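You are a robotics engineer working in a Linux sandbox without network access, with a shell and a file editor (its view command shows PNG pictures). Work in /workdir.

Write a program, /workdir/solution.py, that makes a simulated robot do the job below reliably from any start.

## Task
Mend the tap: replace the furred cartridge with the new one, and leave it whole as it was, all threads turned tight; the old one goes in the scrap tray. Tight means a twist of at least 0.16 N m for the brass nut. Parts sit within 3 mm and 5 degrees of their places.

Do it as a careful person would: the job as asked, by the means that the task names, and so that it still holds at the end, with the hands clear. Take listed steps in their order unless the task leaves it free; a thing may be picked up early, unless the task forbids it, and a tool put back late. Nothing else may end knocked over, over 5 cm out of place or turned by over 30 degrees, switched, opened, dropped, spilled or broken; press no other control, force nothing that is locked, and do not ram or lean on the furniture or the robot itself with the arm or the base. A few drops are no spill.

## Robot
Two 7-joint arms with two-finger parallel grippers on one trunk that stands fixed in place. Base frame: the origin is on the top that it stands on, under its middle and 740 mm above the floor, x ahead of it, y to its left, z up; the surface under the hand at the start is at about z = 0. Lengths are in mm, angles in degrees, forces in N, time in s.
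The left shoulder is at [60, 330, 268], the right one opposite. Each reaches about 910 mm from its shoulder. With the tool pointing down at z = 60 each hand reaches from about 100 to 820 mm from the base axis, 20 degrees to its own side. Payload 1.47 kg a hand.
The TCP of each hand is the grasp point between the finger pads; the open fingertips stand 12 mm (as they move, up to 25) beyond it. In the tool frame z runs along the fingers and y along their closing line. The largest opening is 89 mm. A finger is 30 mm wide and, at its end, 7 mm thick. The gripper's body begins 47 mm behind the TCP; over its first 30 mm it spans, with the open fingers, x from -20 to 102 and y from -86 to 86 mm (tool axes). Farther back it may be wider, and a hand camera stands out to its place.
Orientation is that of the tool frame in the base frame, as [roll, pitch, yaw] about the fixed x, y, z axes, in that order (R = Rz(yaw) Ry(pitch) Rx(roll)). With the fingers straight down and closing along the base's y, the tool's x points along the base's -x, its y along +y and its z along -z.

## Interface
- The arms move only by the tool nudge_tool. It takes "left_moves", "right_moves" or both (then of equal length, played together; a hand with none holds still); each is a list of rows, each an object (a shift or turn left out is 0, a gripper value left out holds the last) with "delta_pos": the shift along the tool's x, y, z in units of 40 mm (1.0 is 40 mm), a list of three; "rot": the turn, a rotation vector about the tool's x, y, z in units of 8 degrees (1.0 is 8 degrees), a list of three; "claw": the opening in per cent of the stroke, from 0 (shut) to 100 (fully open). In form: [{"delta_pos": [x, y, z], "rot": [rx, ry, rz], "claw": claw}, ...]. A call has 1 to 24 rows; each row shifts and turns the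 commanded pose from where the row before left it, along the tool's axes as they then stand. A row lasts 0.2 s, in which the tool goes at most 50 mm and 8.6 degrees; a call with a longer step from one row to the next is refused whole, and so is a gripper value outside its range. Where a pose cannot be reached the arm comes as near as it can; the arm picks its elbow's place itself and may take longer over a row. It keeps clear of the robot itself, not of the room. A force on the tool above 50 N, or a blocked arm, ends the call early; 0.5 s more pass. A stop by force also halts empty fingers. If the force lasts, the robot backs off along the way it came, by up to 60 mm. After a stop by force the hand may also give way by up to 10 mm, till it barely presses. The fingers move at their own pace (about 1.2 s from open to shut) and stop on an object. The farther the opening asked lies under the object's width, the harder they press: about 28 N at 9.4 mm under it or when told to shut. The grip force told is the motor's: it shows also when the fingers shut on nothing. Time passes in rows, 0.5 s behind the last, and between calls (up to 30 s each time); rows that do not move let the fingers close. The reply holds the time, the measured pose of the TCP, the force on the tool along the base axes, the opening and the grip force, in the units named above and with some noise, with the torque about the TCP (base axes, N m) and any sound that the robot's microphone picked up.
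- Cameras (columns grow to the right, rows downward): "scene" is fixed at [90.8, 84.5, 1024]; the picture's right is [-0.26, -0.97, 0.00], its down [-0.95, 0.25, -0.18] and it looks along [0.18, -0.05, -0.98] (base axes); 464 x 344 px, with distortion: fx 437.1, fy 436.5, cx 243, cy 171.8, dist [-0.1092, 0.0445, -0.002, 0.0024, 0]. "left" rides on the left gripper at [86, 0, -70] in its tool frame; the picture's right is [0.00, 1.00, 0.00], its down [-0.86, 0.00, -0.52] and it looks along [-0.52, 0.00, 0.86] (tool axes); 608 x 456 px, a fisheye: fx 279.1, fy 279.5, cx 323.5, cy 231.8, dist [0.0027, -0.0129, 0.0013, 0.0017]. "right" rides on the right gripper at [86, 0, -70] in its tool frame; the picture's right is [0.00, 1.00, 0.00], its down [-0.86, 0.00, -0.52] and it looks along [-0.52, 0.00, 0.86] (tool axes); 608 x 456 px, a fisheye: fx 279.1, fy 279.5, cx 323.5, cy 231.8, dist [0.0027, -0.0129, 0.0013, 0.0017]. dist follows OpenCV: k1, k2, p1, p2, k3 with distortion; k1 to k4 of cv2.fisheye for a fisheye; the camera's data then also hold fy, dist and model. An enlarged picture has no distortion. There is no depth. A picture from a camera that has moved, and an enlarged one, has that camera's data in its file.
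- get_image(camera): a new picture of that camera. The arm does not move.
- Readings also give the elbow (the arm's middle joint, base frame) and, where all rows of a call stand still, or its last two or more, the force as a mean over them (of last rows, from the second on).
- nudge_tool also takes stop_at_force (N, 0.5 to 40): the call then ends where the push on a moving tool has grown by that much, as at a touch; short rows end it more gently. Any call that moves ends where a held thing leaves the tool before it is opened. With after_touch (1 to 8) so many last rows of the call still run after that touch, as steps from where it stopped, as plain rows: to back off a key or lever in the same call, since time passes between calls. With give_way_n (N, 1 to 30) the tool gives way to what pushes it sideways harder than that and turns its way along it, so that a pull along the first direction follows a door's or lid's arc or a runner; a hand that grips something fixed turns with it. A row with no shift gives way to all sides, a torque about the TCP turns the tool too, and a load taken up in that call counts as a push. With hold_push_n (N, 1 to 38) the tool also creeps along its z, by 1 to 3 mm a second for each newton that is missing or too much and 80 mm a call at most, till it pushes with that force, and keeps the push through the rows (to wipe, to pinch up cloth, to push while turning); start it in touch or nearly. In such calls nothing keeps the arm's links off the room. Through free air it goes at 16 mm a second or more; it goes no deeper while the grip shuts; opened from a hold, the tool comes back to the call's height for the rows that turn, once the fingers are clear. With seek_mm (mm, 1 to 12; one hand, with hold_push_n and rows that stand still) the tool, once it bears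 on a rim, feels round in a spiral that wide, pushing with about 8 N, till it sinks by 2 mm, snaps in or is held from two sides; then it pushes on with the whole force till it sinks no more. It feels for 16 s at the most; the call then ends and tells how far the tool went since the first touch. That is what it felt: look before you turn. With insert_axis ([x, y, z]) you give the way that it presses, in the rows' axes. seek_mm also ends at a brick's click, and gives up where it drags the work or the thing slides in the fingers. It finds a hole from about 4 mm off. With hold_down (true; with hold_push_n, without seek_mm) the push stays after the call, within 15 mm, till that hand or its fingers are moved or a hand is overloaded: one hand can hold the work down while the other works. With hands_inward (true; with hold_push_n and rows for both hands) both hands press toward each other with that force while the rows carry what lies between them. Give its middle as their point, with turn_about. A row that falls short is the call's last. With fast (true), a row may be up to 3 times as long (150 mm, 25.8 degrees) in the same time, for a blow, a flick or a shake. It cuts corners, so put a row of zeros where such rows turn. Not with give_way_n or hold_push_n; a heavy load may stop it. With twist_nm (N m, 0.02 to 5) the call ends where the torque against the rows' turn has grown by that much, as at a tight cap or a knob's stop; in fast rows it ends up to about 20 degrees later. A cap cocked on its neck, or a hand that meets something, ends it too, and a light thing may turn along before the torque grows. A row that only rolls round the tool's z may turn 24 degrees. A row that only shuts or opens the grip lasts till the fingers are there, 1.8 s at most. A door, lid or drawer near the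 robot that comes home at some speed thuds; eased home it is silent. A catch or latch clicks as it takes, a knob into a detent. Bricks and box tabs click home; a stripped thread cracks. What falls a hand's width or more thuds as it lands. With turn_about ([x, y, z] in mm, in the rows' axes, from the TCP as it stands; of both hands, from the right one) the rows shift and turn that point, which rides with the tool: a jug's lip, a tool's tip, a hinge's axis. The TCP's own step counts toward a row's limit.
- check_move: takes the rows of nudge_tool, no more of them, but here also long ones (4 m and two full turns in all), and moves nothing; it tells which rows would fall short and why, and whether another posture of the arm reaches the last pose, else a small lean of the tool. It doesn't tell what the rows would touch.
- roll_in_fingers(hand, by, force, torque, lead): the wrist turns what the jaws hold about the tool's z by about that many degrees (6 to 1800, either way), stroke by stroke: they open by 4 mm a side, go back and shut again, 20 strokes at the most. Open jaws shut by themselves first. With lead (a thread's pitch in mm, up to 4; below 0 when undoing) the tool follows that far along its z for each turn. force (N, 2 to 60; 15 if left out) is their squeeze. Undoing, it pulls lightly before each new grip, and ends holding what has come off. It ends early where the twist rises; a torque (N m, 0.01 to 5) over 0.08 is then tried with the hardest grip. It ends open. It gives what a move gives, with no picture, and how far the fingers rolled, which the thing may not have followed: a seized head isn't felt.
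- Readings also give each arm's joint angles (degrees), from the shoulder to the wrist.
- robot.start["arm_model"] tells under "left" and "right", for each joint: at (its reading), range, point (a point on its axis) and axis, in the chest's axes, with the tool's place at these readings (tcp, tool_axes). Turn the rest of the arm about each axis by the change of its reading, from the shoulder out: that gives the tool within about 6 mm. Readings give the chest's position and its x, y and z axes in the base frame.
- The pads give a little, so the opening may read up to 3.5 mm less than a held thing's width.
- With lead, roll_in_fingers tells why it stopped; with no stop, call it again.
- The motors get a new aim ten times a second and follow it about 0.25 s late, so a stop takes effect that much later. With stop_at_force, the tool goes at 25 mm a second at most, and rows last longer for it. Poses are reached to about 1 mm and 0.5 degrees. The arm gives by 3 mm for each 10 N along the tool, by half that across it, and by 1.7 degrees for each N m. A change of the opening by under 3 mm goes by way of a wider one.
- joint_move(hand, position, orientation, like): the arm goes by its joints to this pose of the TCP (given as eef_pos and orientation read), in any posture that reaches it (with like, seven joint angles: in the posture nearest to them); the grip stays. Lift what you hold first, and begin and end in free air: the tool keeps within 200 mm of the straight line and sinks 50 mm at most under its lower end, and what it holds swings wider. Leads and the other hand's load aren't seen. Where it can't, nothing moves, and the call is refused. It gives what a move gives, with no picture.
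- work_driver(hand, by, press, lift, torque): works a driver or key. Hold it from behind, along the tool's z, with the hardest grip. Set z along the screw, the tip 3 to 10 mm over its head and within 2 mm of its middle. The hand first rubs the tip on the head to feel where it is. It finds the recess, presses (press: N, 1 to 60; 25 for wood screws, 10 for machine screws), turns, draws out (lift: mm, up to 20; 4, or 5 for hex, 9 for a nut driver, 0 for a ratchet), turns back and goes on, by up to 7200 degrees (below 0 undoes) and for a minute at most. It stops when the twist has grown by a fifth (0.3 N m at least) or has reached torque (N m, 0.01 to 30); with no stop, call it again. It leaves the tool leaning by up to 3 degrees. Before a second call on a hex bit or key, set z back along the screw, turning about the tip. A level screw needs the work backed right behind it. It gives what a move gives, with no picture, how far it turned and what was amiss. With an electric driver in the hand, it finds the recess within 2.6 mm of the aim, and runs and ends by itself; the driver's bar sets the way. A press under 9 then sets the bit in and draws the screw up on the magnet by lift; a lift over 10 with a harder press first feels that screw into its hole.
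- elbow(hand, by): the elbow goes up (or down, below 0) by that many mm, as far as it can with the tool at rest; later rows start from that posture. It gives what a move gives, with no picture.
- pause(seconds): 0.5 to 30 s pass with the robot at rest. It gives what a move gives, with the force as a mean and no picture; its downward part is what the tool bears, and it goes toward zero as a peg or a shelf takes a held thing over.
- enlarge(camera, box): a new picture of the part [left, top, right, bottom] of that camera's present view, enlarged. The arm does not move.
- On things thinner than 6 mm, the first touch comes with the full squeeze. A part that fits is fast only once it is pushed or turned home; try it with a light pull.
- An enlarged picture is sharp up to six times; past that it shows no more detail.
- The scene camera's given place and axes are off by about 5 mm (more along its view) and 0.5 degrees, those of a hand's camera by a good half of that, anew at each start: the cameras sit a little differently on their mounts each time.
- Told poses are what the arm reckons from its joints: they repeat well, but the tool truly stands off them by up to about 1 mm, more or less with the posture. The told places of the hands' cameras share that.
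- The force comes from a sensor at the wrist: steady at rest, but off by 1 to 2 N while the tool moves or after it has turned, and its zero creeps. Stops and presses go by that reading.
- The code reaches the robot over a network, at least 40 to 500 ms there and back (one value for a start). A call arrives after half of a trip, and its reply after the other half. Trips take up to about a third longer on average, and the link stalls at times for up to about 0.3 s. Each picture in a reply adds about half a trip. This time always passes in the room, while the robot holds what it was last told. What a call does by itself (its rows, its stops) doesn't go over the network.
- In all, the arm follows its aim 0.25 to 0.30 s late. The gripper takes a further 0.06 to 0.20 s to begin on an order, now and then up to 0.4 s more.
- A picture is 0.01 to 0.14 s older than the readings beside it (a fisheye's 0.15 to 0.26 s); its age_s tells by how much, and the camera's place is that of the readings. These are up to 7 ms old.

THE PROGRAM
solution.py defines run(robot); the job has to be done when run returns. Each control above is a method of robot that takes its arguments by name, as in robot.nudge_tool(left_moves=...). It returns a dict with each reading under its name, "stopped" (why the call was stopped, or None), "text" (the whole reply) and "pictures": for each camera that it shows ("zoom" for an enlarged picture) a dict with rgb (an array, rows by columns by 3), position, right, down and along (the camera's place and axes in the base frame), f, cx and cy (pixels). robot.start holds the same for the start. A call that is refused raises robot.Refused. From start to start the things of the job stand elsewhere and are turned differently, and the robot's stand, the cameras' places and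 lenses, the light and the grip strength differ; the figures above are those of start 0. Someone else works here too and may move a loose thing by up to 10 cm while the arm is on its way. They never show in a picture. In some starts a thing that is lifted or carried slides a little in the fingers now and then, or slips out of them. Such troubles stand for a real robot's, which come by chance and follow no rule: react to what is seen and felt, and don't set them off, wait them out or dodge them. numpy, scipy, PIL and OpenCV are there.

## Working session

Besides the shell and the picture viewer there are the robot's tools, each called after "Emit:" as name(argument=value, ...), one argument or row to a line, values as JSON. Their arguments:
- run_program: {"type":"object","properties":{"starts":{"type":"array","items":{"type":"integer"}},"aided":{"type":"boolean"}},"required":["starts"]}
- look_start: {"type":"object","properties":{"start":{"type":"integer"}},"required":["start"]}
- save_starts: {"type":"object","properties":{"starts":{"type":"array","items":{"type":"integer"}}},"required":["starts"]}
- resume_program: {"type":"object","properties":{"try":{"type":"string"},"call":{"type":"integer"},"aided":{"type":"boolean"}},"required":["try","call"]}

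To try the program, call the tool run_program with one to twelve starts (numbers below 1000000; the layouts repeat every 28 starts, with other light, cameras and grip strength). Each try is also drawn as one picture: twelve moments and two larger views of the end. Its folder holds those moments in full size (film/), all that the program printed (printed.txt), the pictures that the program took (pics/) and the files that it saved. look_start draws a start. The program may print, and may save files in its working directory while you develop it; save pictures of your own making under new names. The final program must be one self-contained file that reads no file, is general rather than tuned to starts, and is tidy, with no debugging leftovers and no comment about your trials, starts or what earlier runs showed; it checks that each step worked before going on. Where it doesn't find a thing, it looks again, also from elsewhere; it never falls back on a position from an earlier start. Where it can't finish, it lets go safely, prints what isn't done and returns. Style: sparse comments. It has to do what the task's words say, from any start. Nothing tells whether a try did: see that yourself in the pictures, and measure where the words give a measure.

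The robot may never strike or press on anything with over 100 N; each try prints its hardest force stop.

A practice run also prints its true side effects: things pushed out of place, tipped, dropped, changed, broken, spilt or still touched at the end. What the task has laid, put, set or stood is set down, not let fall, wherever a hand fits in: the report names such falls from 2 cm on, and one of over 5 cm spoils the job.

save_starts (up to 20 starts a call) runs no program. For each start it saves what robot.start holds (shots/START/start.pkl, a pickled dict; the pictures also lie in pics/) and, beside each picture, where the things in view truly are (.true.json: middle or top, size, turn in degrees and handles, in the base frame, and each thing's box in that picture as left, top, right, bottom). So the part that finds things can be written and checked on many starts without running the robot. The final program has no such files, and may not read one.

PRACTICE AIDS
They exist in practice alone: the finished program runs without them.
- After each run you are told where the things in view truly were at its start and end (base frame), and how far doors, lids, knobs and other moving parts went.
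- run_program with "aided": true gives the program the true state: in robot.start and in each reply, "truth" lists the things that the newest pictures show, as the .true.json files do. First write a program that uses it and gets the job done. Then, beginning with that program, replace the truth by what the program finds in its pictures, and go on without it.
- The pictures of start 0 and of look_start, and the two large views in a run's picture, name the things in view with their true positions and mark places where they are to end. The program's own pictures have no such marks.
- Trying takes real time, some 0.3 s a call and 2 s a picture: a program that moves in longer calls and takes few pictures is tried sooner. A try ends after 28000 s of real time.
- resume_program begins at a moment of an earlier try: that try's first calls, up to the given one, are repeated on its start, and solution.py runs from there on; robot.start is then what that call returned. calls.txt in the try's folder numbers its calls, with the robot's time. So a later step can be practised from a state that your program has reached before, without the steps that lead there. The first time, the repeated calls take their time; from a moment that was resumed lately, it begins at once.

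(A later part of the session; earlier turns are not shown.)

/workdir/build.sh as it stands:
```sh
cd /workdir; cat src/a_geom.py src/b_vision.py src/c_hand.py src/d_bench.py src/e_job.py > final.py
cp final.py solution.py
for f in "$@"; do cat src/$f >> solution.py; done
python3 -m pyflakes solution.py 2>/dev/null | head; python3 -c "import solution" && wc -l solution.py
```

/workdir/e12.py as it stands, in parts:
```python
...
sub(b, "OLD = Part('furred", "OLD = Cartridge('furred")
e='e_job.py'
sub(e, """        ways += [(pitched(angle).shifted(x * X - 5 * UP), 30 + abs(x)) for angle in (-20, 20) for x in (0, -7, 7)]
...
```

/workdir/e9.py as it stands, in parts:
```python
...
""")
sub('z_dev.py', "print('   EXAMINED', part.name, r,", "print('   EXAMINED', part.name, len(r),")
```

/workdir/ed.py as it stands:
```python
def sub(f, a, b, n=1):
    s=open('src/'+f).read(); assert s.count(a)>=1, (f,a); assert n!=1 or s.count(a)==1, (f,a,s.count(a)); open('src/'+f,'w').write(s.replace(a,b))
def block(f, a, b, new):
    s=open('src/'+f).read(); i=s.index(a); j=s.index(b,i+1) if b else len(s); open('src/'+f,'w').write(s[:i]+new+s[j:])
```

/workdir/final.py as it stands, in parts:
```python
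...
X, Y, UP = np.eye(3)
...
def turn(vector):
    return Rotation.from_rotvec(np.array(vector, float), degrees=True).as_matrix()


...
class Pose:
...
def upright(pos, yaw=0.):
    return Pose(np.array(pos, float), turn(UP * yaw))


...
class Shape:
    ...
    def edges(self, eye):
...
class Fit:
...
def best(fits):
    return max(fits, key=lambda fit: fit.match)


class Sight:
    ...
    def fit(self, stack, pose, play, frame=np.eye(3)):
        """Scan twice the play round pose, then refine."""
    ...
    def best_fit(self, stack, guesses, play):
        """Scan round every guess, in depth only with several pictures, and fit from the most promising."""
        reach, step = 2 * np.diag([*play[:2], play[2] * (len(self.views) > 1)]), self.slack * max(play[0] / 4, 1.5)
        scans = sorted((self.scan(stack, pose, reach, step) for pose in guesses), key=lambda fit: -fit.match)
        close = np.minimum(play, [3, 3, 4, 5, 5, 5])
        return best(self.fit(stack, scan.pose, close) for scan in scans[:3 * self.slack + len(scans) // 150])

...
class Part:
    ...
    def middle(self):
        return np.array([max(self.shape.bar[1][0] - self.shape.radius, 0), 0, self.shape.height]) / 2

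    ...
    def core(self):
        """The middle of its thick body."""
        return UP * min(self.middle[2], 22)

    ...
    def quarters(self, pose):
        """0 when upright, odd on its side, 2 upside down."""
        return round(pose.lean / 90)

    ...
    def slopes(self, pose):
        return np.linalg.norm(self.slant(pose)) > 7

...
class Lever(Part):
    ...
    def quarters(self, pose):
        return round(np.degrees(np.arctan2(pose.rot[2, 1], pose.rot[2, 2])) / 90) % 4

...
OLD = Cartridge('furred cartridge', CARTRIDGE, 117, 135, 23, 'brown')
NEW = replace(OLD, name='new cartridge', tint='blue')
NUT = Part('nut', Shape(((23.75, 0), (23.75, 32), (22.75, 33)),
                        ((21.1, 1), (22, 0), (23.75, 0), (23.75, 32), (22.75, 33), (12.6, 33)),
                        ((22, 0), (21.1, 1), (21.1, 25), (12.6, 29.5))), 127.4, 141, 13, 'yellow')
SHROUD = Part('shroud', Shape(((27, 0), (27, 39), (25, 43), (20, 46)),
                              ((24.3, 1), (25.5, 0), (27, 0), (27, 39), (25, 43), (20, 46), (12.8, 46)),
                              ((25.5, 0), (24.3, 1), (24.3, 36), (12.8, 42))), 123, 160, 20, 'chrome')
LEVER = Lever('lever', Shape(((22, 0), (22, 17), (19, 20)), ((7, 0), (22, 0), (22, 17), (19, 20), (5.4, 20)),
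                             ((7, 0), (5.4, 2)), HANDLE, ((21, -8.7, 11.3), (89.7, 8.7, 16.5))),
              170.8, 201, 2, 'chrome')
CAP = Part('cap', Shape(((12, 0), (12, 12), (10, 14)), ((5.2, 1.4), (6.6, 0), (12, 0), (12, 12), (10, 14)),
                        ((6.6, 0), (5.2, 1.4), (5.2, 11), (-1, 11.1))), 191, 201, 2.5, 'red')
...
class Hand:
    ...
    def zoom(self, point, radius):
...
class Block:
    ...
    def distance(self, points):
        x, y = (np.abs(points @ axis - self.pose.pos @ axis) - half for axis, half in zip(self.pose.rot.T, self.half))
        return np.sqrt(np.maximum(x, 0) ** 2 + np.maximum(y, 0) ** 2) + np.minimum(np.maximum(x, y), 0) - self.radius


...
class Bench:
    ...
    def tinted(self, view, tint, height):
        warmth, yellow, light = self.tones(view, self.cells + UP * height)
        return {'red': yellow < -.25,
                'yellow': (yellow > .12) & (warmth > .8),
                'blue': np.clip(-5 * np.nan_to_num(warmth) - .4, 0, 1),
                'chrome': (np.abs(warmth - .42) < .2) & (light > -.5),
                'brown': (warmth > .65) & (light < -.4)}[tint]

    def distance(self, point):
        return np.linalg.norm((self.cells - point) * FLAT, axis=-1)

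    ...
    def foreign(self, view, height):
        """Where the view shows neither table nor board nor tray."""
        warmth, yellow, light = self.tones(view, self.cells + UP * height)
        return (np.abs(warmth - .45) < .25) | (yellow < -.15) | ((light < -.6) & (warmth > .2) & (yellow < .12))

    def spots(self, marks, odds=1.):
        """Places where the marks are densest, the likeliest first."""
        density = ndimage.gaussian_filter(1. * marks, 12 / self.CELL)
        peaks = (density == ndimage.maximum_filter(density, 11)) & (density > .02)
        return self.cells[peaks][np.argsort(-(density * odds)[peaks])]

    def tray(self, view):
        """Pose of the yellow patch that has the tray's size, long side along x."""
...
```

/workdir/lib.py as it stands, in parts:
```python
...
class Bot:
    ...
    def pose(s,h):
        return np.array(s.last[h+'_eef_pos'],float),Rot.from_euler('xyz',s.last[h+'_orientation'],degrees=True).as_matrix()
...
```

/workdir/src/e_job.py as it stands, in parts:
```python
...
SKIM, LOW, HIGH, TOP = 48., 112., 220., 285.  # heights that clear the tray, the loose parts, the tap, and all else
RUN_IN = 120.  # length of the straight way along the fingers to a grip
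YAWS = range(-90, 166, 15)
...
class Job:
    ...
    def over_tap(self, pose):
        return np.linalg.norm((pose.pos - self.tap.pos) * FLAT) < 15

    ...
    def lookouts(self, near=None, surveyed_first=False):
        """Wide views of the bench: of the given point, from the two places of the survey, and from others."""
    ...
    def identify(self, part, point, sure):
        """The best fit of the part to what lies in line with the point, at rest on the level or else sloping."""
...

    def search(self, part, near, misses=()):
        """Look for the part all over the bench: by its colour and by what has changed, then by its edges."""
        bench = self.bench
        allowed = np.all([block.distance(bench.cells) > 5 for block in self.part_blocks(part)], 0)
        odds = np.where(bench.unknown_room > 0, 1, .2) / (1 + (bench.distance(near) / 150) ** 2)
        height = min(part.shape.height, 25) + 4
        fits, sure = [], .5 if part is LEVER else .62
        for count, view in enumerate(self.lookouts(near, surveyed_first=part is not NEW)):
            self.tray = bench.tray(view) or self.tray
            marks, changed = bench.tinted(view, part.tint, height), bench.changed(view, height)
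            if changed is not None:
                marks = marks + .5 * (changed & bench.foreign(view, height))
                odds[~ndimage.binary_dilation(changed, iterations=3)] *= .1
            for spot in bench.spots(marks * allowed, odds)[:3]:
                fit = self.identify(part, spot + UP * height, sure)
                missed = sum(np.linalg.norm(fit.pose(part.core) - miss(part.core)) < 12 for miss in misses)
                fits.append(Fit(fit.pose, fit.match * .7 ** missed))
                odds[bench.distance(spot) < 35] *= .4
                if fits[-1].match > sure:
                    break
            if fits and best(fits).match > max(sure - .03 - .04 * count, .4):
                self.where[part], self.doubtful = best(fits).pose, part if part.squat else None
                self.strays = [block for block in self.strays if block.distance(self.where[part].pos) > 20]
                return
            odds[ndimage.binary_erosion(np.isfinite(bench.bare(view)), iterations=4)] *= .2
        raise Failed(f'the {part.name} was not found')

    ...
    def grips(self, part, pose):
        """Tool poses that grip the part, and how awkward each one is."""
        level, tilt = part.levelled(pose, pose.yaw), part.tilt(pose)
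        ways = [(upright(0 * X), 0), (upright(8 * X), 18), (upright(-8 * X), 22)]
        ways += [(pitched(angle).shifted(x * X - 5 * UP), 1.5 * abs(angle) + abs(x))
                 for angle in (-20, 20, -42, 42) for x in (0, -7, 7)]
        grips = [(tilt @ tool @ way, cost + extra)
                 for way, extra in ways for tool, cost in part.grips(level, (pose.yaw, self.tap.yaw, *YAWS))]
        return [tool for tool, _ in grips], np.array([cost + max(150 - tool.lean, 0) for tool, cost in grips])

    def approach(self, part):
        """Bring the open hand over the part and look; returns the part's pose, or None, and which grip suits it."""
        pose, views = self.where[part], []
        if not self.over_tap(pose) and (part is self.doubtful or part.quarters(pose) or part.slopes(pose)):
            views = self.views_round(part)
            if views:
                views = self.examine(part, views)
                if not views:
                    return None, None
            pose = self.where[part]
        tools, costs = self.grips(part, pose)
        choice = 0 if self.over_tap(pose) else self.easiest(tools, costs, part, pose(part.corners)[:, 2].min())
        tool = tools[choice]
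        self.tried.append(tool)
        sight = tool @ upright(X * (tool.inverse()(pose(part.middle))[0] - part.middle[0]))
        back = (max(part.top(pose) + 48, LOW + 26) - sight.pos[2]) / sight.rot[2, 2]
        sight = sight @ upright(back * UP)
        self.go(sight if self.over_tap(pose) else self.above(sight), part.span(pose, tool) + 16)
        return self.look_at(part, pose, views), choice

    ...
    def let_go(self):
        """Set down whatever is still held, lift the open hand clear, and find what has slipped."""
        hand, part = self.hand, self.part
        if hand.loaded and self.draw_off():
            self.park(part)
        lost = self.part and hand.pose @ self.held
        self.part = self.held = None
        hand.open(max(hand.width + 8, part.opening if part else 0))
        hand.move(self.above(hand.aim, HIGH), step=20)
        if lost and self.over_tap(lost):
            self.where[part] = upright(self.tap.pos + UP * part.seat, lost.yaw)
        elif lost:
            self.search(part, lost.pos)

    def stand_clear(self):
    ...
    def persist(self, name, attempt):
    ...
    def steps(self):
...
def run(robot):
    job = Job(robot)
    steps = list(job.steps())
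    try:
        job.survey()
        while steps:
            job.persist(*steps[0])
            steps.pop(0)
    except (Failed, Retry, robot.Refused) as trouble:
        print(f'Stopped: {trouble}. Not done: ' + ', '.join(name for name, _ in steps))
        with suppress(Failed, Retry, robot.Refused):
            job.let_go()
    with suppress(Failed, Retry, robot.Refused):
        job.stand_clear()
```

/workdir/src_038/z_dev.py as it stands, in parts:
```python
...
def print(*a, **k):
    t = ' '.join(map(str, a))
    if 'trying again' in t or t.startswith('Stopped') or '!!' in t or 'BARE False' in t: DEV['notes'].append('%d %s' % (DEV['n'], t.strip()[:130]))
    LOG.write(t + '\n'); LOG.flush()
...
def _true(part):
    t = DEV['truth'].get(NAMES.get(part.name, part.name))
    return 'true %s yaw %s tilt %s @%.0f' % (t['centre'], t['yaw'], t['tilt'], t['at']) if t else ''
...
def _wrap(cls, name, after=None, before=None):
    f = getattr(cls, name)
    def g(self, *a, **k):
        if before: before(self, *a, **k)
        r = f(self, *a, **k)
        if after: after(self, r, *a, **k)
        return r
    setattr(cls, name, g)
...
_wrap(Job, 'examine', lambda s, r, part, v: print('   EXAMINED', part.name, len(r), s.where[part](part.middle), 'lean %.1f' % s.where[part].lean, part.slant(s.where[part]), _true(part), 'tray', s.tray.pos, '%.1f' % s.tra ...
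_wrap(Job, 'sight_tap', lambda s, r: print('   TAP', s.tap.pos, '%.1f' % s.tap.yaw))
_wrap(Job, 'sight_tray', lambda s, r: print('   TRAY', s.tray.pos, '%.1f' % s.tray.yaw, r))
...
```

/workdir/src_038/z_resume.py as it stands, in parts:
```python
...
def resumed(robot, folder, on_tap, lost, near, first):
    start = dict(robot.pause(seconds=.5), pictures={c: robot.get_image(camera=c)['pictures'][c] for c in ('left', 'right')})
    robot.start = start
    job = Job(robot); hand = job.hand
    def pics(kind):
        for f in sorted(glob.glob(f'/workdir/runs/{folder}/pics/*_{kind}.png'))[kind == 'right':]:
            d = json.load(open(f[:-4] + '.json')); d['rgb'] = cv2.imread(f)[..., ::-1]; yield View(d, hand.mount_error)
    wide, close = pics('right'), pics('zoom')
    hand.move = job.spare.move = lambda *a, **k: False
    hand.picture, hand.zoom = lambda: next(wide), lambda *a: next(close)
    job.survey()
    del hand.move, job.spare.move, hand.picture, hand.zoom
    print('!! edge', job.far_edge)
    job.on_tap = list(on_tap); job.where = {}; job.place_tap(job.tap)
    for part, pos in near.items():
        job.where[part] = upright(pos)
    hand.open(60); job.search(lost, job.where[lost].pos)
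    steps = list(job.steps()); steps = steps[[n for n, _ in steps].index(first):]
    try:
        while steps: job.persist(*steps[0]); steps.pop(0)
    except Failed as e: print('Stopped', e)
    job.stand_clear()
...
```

View /workdir/v/a.png

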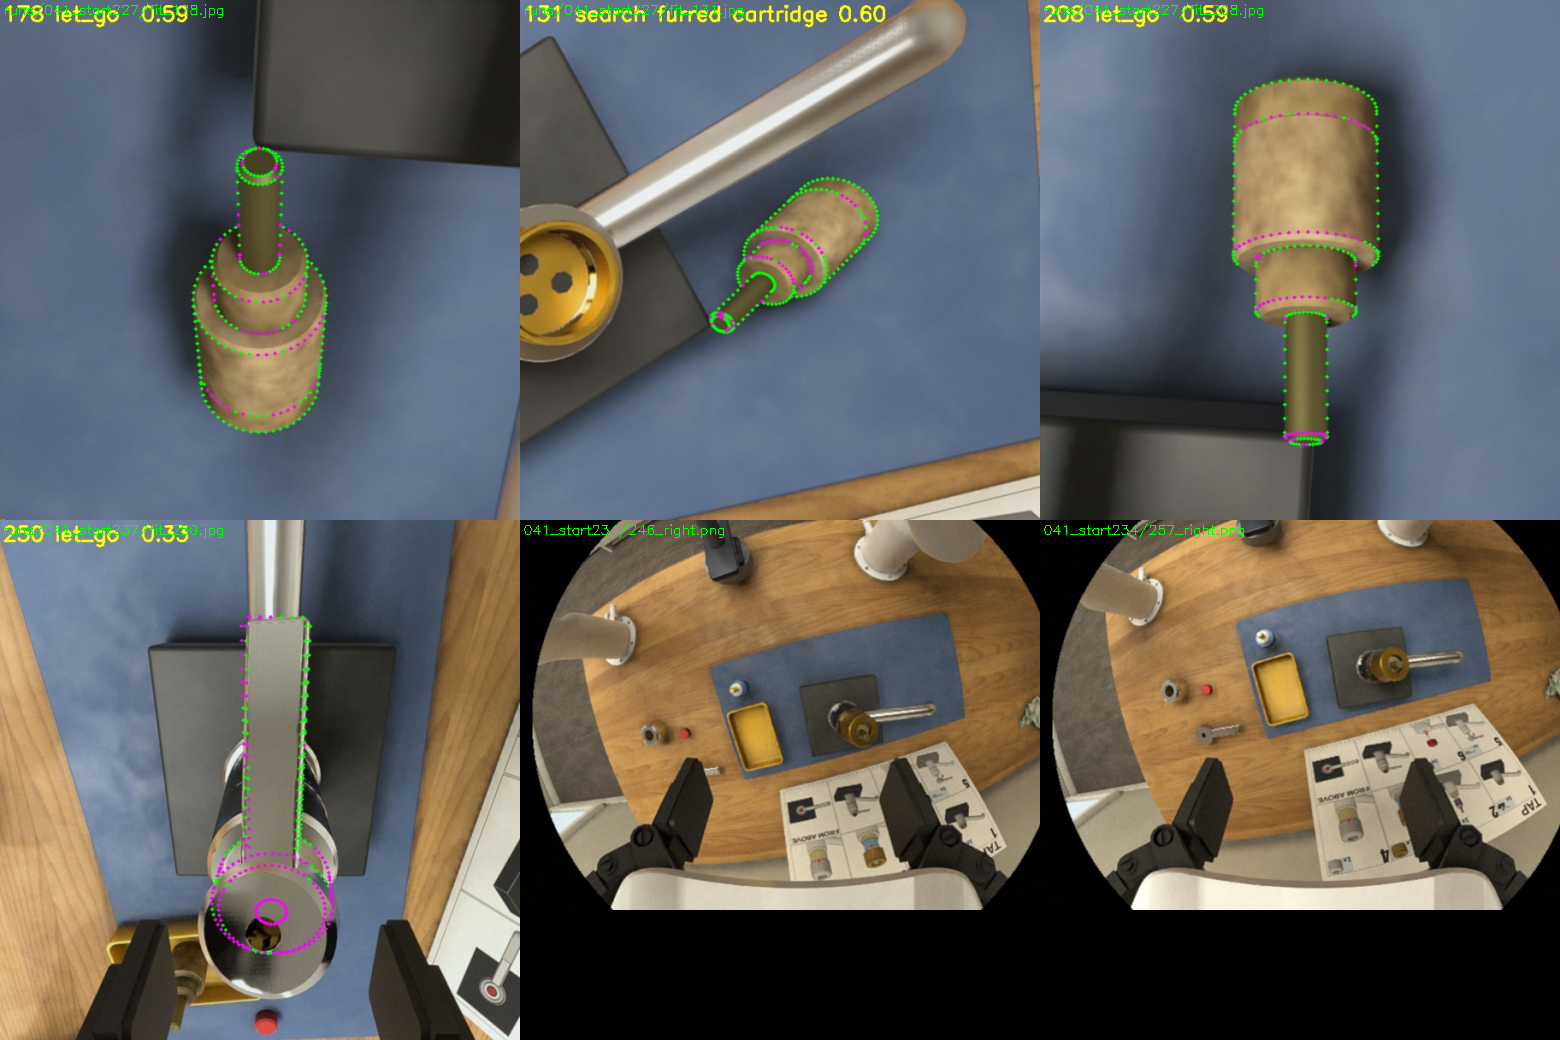

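```bash
cd /workdir && cp -r src src_041 && cat > e13.py <<'E'
from ed import *
e='e_job.py'
sub(e, '''    def search(self, part, near, misses=()):
        """Look for the part all over the bench: by its colour and by what has changed, then by its edges."""
''', '''    def identify_on_tap(self, part):
        """The best fit of the part to the top of the tap, where it may have fallen home or hang askew."""
        view = self.hand.zoom(self.tap(UP * (part.entry + part.core[2])), part.extent + part.middle[0] + 30)
        ways = product(np.linspace(part.seat, part.entry - 3, 3), range(0, 360, 6 if part is LEVER else 45), (0, 12, 24))
        guesses = [Pose(self.tap(UP * z), turn(UP * yaw) @ turn(slope * Y)) for z, yaw, slope in ways]
        return view.best_fit(part.stack, guesses, (3, 3, 4, 5, 5, 5))

    def search(self, part, near, misses=()):
        """Look for the part on the tap and all over the bench: by its colour and by what has changed, then by its edges."""
''')
block(e, "        for count, view in enumerate(self.lookouts(near, surveyed_first", "            if fits and best(fits).match >", '''
        def note(fit):
            missed = sum(np.linalg.norm(fit.pose(part.core) - miss(part.core)) < 12 for miss in misses)
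            fits.append(Fit(fit.pose, fit.match * .7 ** missed))

        for count, view in enumerate(self.lookouts(near, surveyed_first=part is not NEW)):
            self.tray = bench.tray(view) or self.tray
            marks, changed = bench.tinted(view, part.tint, height), bench.changed(view, height)
            if changed is not None:
                marks = marks + .5 * (changed & bench.foreign(view, height))
                odds[~ndimage.binary_dilation(changed, iterations=3)] *= .1
            if all(other.seat < part.seat + 5 and other is not OLD or part is not NEW for other in self.on_tap):
                note(self.identify_on_tap(part))
            for spot in bench.spots(marks * allowed, odds)[:3]:
                if fits and fits[-1].match > sure:
                    break
                note(self.identify(part, spot + UP * height, sure))
                odds[bench.distance(spot) < 35] *= .4
''')
sub(e, """            if all(other.seat < part.seat + 5 and other is not OLD or part is not NEW for other in self.on_tap):
""", """            if len(self.on_tap) == LAYERS[part]:
""")
sub(e, "RUN_IN = 120.", "LAYERS = {OLD: 0, NEW: 0, NUT: 1, SHROUD: 2, LEVER: 3, CAP: 4}  # how many parts lie under each on the tap\nRUN_IN = 120.")
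sub(e, "        if not self.over_tap(pose) and (part is self.doubtful or part.quarters(pose) or part.slopes(pose)):", "        if part is self.doubtful or part.quarters(pose) or part.slopes(pose):")
sub(e, """        if lost and self.over_tap(lost):
            self.where[part] = upright(self.tap.pos + UP * part.seat, lost.yaw)
        elif lost:
            self.search(part, lost.pos)
""", """        if lost:
            self.search(part, lost.pos)
""")
sub('z_resume.py', "job.where[part] = upright(pos)", "job.where[part] = upright(pos[:3], *pos[3:])")
sub('z_resume.py', "        while steps: job.persist(*steps[0]); steps.pop(0)\n", "        job.persist(*steps[0])\n")
sub('z_dev.py', "_wrap(Job, 'sight_tap',", "_wrap(Job, 'identify_on_tap', lambda s, r, part: print('   ONTAP', part.name, r.pose(part.middle), 'lean %.1f match %.2f' % (r.pose.lean, r.match), _true(part)))\n_wrap(Job, 'sight_tap',")
E
python3 e13.py; sed -n '/    def take(/,/def release/p;/    def search(/,/def views_round/p' src/e_job.py
```

```text
    def search(self, part, near, misses=()):
        """Look for the part on the tap and all over the bench: by its colour and by what has changed, then by its edges."""
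        bench = self.bench
        allowed = np.all([block.distance(bench.cells) > 5 for block in self.part_blocks(part)], 0)
        odds = np.where(bench.unknown_room > 0, 1, .2) / (1 + (bench.distance(near) / 150) ** 2)
        height = min(part.shape.height, 25) + 4
        fits, sure = [], .5 if part is LEVER else .62

        def note(fit):
            missed = sum(np.linalg.norm(fit.pose(part.core) - miss(part.core)) < 12 for miss in misses)
            fits.append(Fit(fit.pose, fit.match * .7 ** missed))

        for count, view in enumerate(self.lookouts(near, surveyed_first=part is not NEW)):
            self.tray = bench.tray(view) or self.tray
            marks, changed = bench.tinted(view, part.tint, height), bench.changed(view, height)
            if changed is not None:
                marks = marks + .5 * (changed & bench.foreign(view, height))
                odds[~ndimage.binary_dilation(changed, iterations=3)] *= .1
            if len(self.on_tap) == LAYERS[part]:
                note(self.identify_on_tap(part))
            for spot in bench.spots(marks * allowed, odds)[:3]:
                if fits and fits[-1].match > sure:
                    break
                note(self.identify(part, spot + UP * height, sure))
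                odds[bench.distance(spot) < 35] *= .4
            if fits and best(fits).match > max(sure - .03 - .04 * count, .4):
                self.where[part], self.doubtful = best(fits).pose, part if part.squat else None
                self.strays = [block for block in self.strays if block.distance(self.where[part].pos) > 20]
                return
            odds[ndimage.binary_erosion(np.isfinite(bench.bare(view)), iterations=4)] *= .2
        raise Failed(f'the {part.name} was not found')

    def views_round(self, part):
    def take(self, part, tool):
        self.grasp(part, tool)
        if part is NUT and self.over_tap(self.where[part]):
            self.unscrew()
        if part in self.on_tap:
            self.on_tap.remove(part)
        if not self.draw_off():
            self.release()
            raise Retry('it sticks')

    def release(self):
```

```bash
cd /workdir && python3 - <<'E'
from ed import *
e='e_job.py'
sub(e, """        grips = [(tilt @ tool @ way, cost + extra)
                 for way, extra in ways for tool, cost in part.grips(level, (pose.yaw, self.tap.yaw, *YAWS))]
""", """        yaws = (self.tap.yaw if self.over_tap(pose) else pose.yaw, self.tap.yaw, *YAWS)
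        grips = [(tilt @ tool @ way, cost + extra) for way, extra in ways for tool, cost in part.grips(level, yaws)]
""")
sub(e, "Look for the part on the tap and all over the bench: by its colour and by what has changed, then by its edges.", "Look for the part on the tap and all over the bench: by colour and by what has changed, then by edges.")
E
cat > resume_args.py <<'E'
def _run(robot):
    if robot.start['right_eef_pos'][0] > 330:
        resumed(robot, '041_start234', [OLD], NUT, {SHROUD: [313, -276, 0], LEVER: [429, -238, 0, 85], CAP: [336, -203, 0], NEW: [276, -41, 8], NUT: [365, 20, 0]}, 'take off the nut')
    else:
        resumed(robot, '041_start237', [NEW, NUT, SHROUD], LEVER, {OLD: [235, -118, 12], CAP: [311, -205, 8], LEVER: [298, 65, 0]}, 'fit the lever')
E
sh build.sh z_dev.py z_resume.py; rm -f log.txt
```

```text
1698 solution.py
```

Emit:
resume_program(
  try="041_start237",
  call=247,
  aided=true,
)

```text
start 237: the program ran to its end; ended at 669 s after 41 calls; force stops 0; side effects: none; picture: runs/042_start237/film.png
truly, at the start (base frame, mm): mixer tap middle [298.0, 117.0, 72.0], turned -87.0 degrees; new cartridge middle [354.0, -79.0, 50.0], turned 59.0 degrees; chrome shroud middle [301.0, 69.0, 146.0], turned -87.0 degrees; tap lever middle [299.0, 103.0, 181.0], turned -87.0 degrees; lever cap middle [301.0, 69.0, 198.0], turned -87.0 degrees; scrap tray top [237.0, -117.0, 12.0], turned 100.0 degrees; mixer tap leaflet middle [562.0, 66.0, 133.0], turned -91.0 degrees; blue work board middle [286.0, 35.0, 4.0], turned -84.0 degrees; scrap tray middle [237.0, -117.0, 22.0], turned 100.0 degrees
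truly, at the end (base frame, mm): mixer tap middle [298.0, 116.0, 72.0], turned -87.0 degrees; new cartridge middle [300.0, 68.0, 159.0], turned 94.0 degrees; chrome shroud middle [300.0, 68.0, 146.0], turned 12.0 degrees; tap lever middle [299.0, 102.0, 180.0], turned -87.0 degrees; lever cap middle [311.0, -205.0, 15.0], turned -60.0 degrees; furred cartridge middle [235.0, -118.0, 54.0], turned -79.0 degrees; scrap tray top [236.0, -118.0, 12.0], turned 100.0 degrees; blue work board middle [285.0, 34.0, 4.0], turned -84.0 degrees; mixer tap leaflet middle [562.0, 66.0, 133.0], turned -91.0 degrees; scrap tray middle [236.0, -118.0, 22.0], turned 100.0 degrees
3 !! edge 672.0
END 41 668.5 MB 232
```

Emit:
resume_program(
  try="041_start234",
  call=202,
  aided=true,
)

```text
start 234: the program ran to its end; ended at 645 s after 30 calls; force stops 0; side effects: none; picture: runs/043_start234/film.png
truly, at the start (base frame, mm): mixer tap middle [383.0, 189.0, 72.0], turned -94.0 degrees; new cartridge middle [276.0, -41.0, 50.0], turned 30.0 degrees; chrome shroud middle [380.0, 142.0, 146.0], turned -94.0 degrees; tap lever middle [382.0, 176.0, 181.0], turned -94.0 degrees; lever cap middle [380.0, 142.0, 198.0], turned -94.0 degrees; scrap tray top [380.0, -40.0, 12.0], turned -90.0 degrees; mixer tap leaflet middle [615.0, 180.0, 133.0], turned -90.0 degrees; scrap tray middle [380.0, -40.0, 22.0], turned -90.0 degrees
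truly, at the end (base frame, mm): mixer tap middle [384.0, 189.0, 72.0], turned -94.0 degrees; new cartridge middle [276.0, -41.0, 50.0], turned 30.0 degrees; chrome shroud middle [313.0, -276.0, 23.0], turned -94.0 degrees; tap lever middle [432.0, -204.0, 10.0], turned -95.0 degrees; brass nut middle [252.0, -192.0, 17.0], turned 16.0 degrees; lever cap middle [336.0, -203.0, 7.0], turned -94.0 degrees; furred cartridge middle [380.0, 143.0, 159.0], turned -95.0 degrees; scrap tray top [380.0, -40.0, 12.0], turned -90.0 degrees; scrap tray middle [380.0, -40.0, 22.0], turned -90.0 degrees
3 !! edge 724.0
END 30 645.2 MB 232
```

```bash
cd /workdir && sh build.sh && awk 'length>120' solution.py | wc -l && wc -l solution.py && ls
```

```text
1594 solution.py
1
1594 solution.py
__pycache__
build.sh
data.py
dev.py
e1.py
e10.py
e11.py
e12.py
e13.py
e2.py
e3.py
e4.py
e5.py
e6.py
e7.py
e8.py
e9.py
ed.py
exp.py
final.py
last.sh
lib.py
mont.py
old_final.py
pics
resume_args.py
rows.pkl
runs
shapes_tmp.py
shots
show.sh
solution.py
src
src_017
src_018
src_021
src_025
src_028
src_028b
src_029
src_032
src_035
src_038
src_041
start0
stat1.py
t1.py
t10.py
t11.py
t12.py
t13.py
t14.py
t15.py
t16.py
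t17.py
t18.py
t19.py
t2.py
t20.py
t21.py
t22.py
t23.py
t24.py
t25.py
t2b.py
t3.py
t30.py
t31.py
t4.py
t5.py
t6.py
t7.py
t8.py
t9.py
v
```

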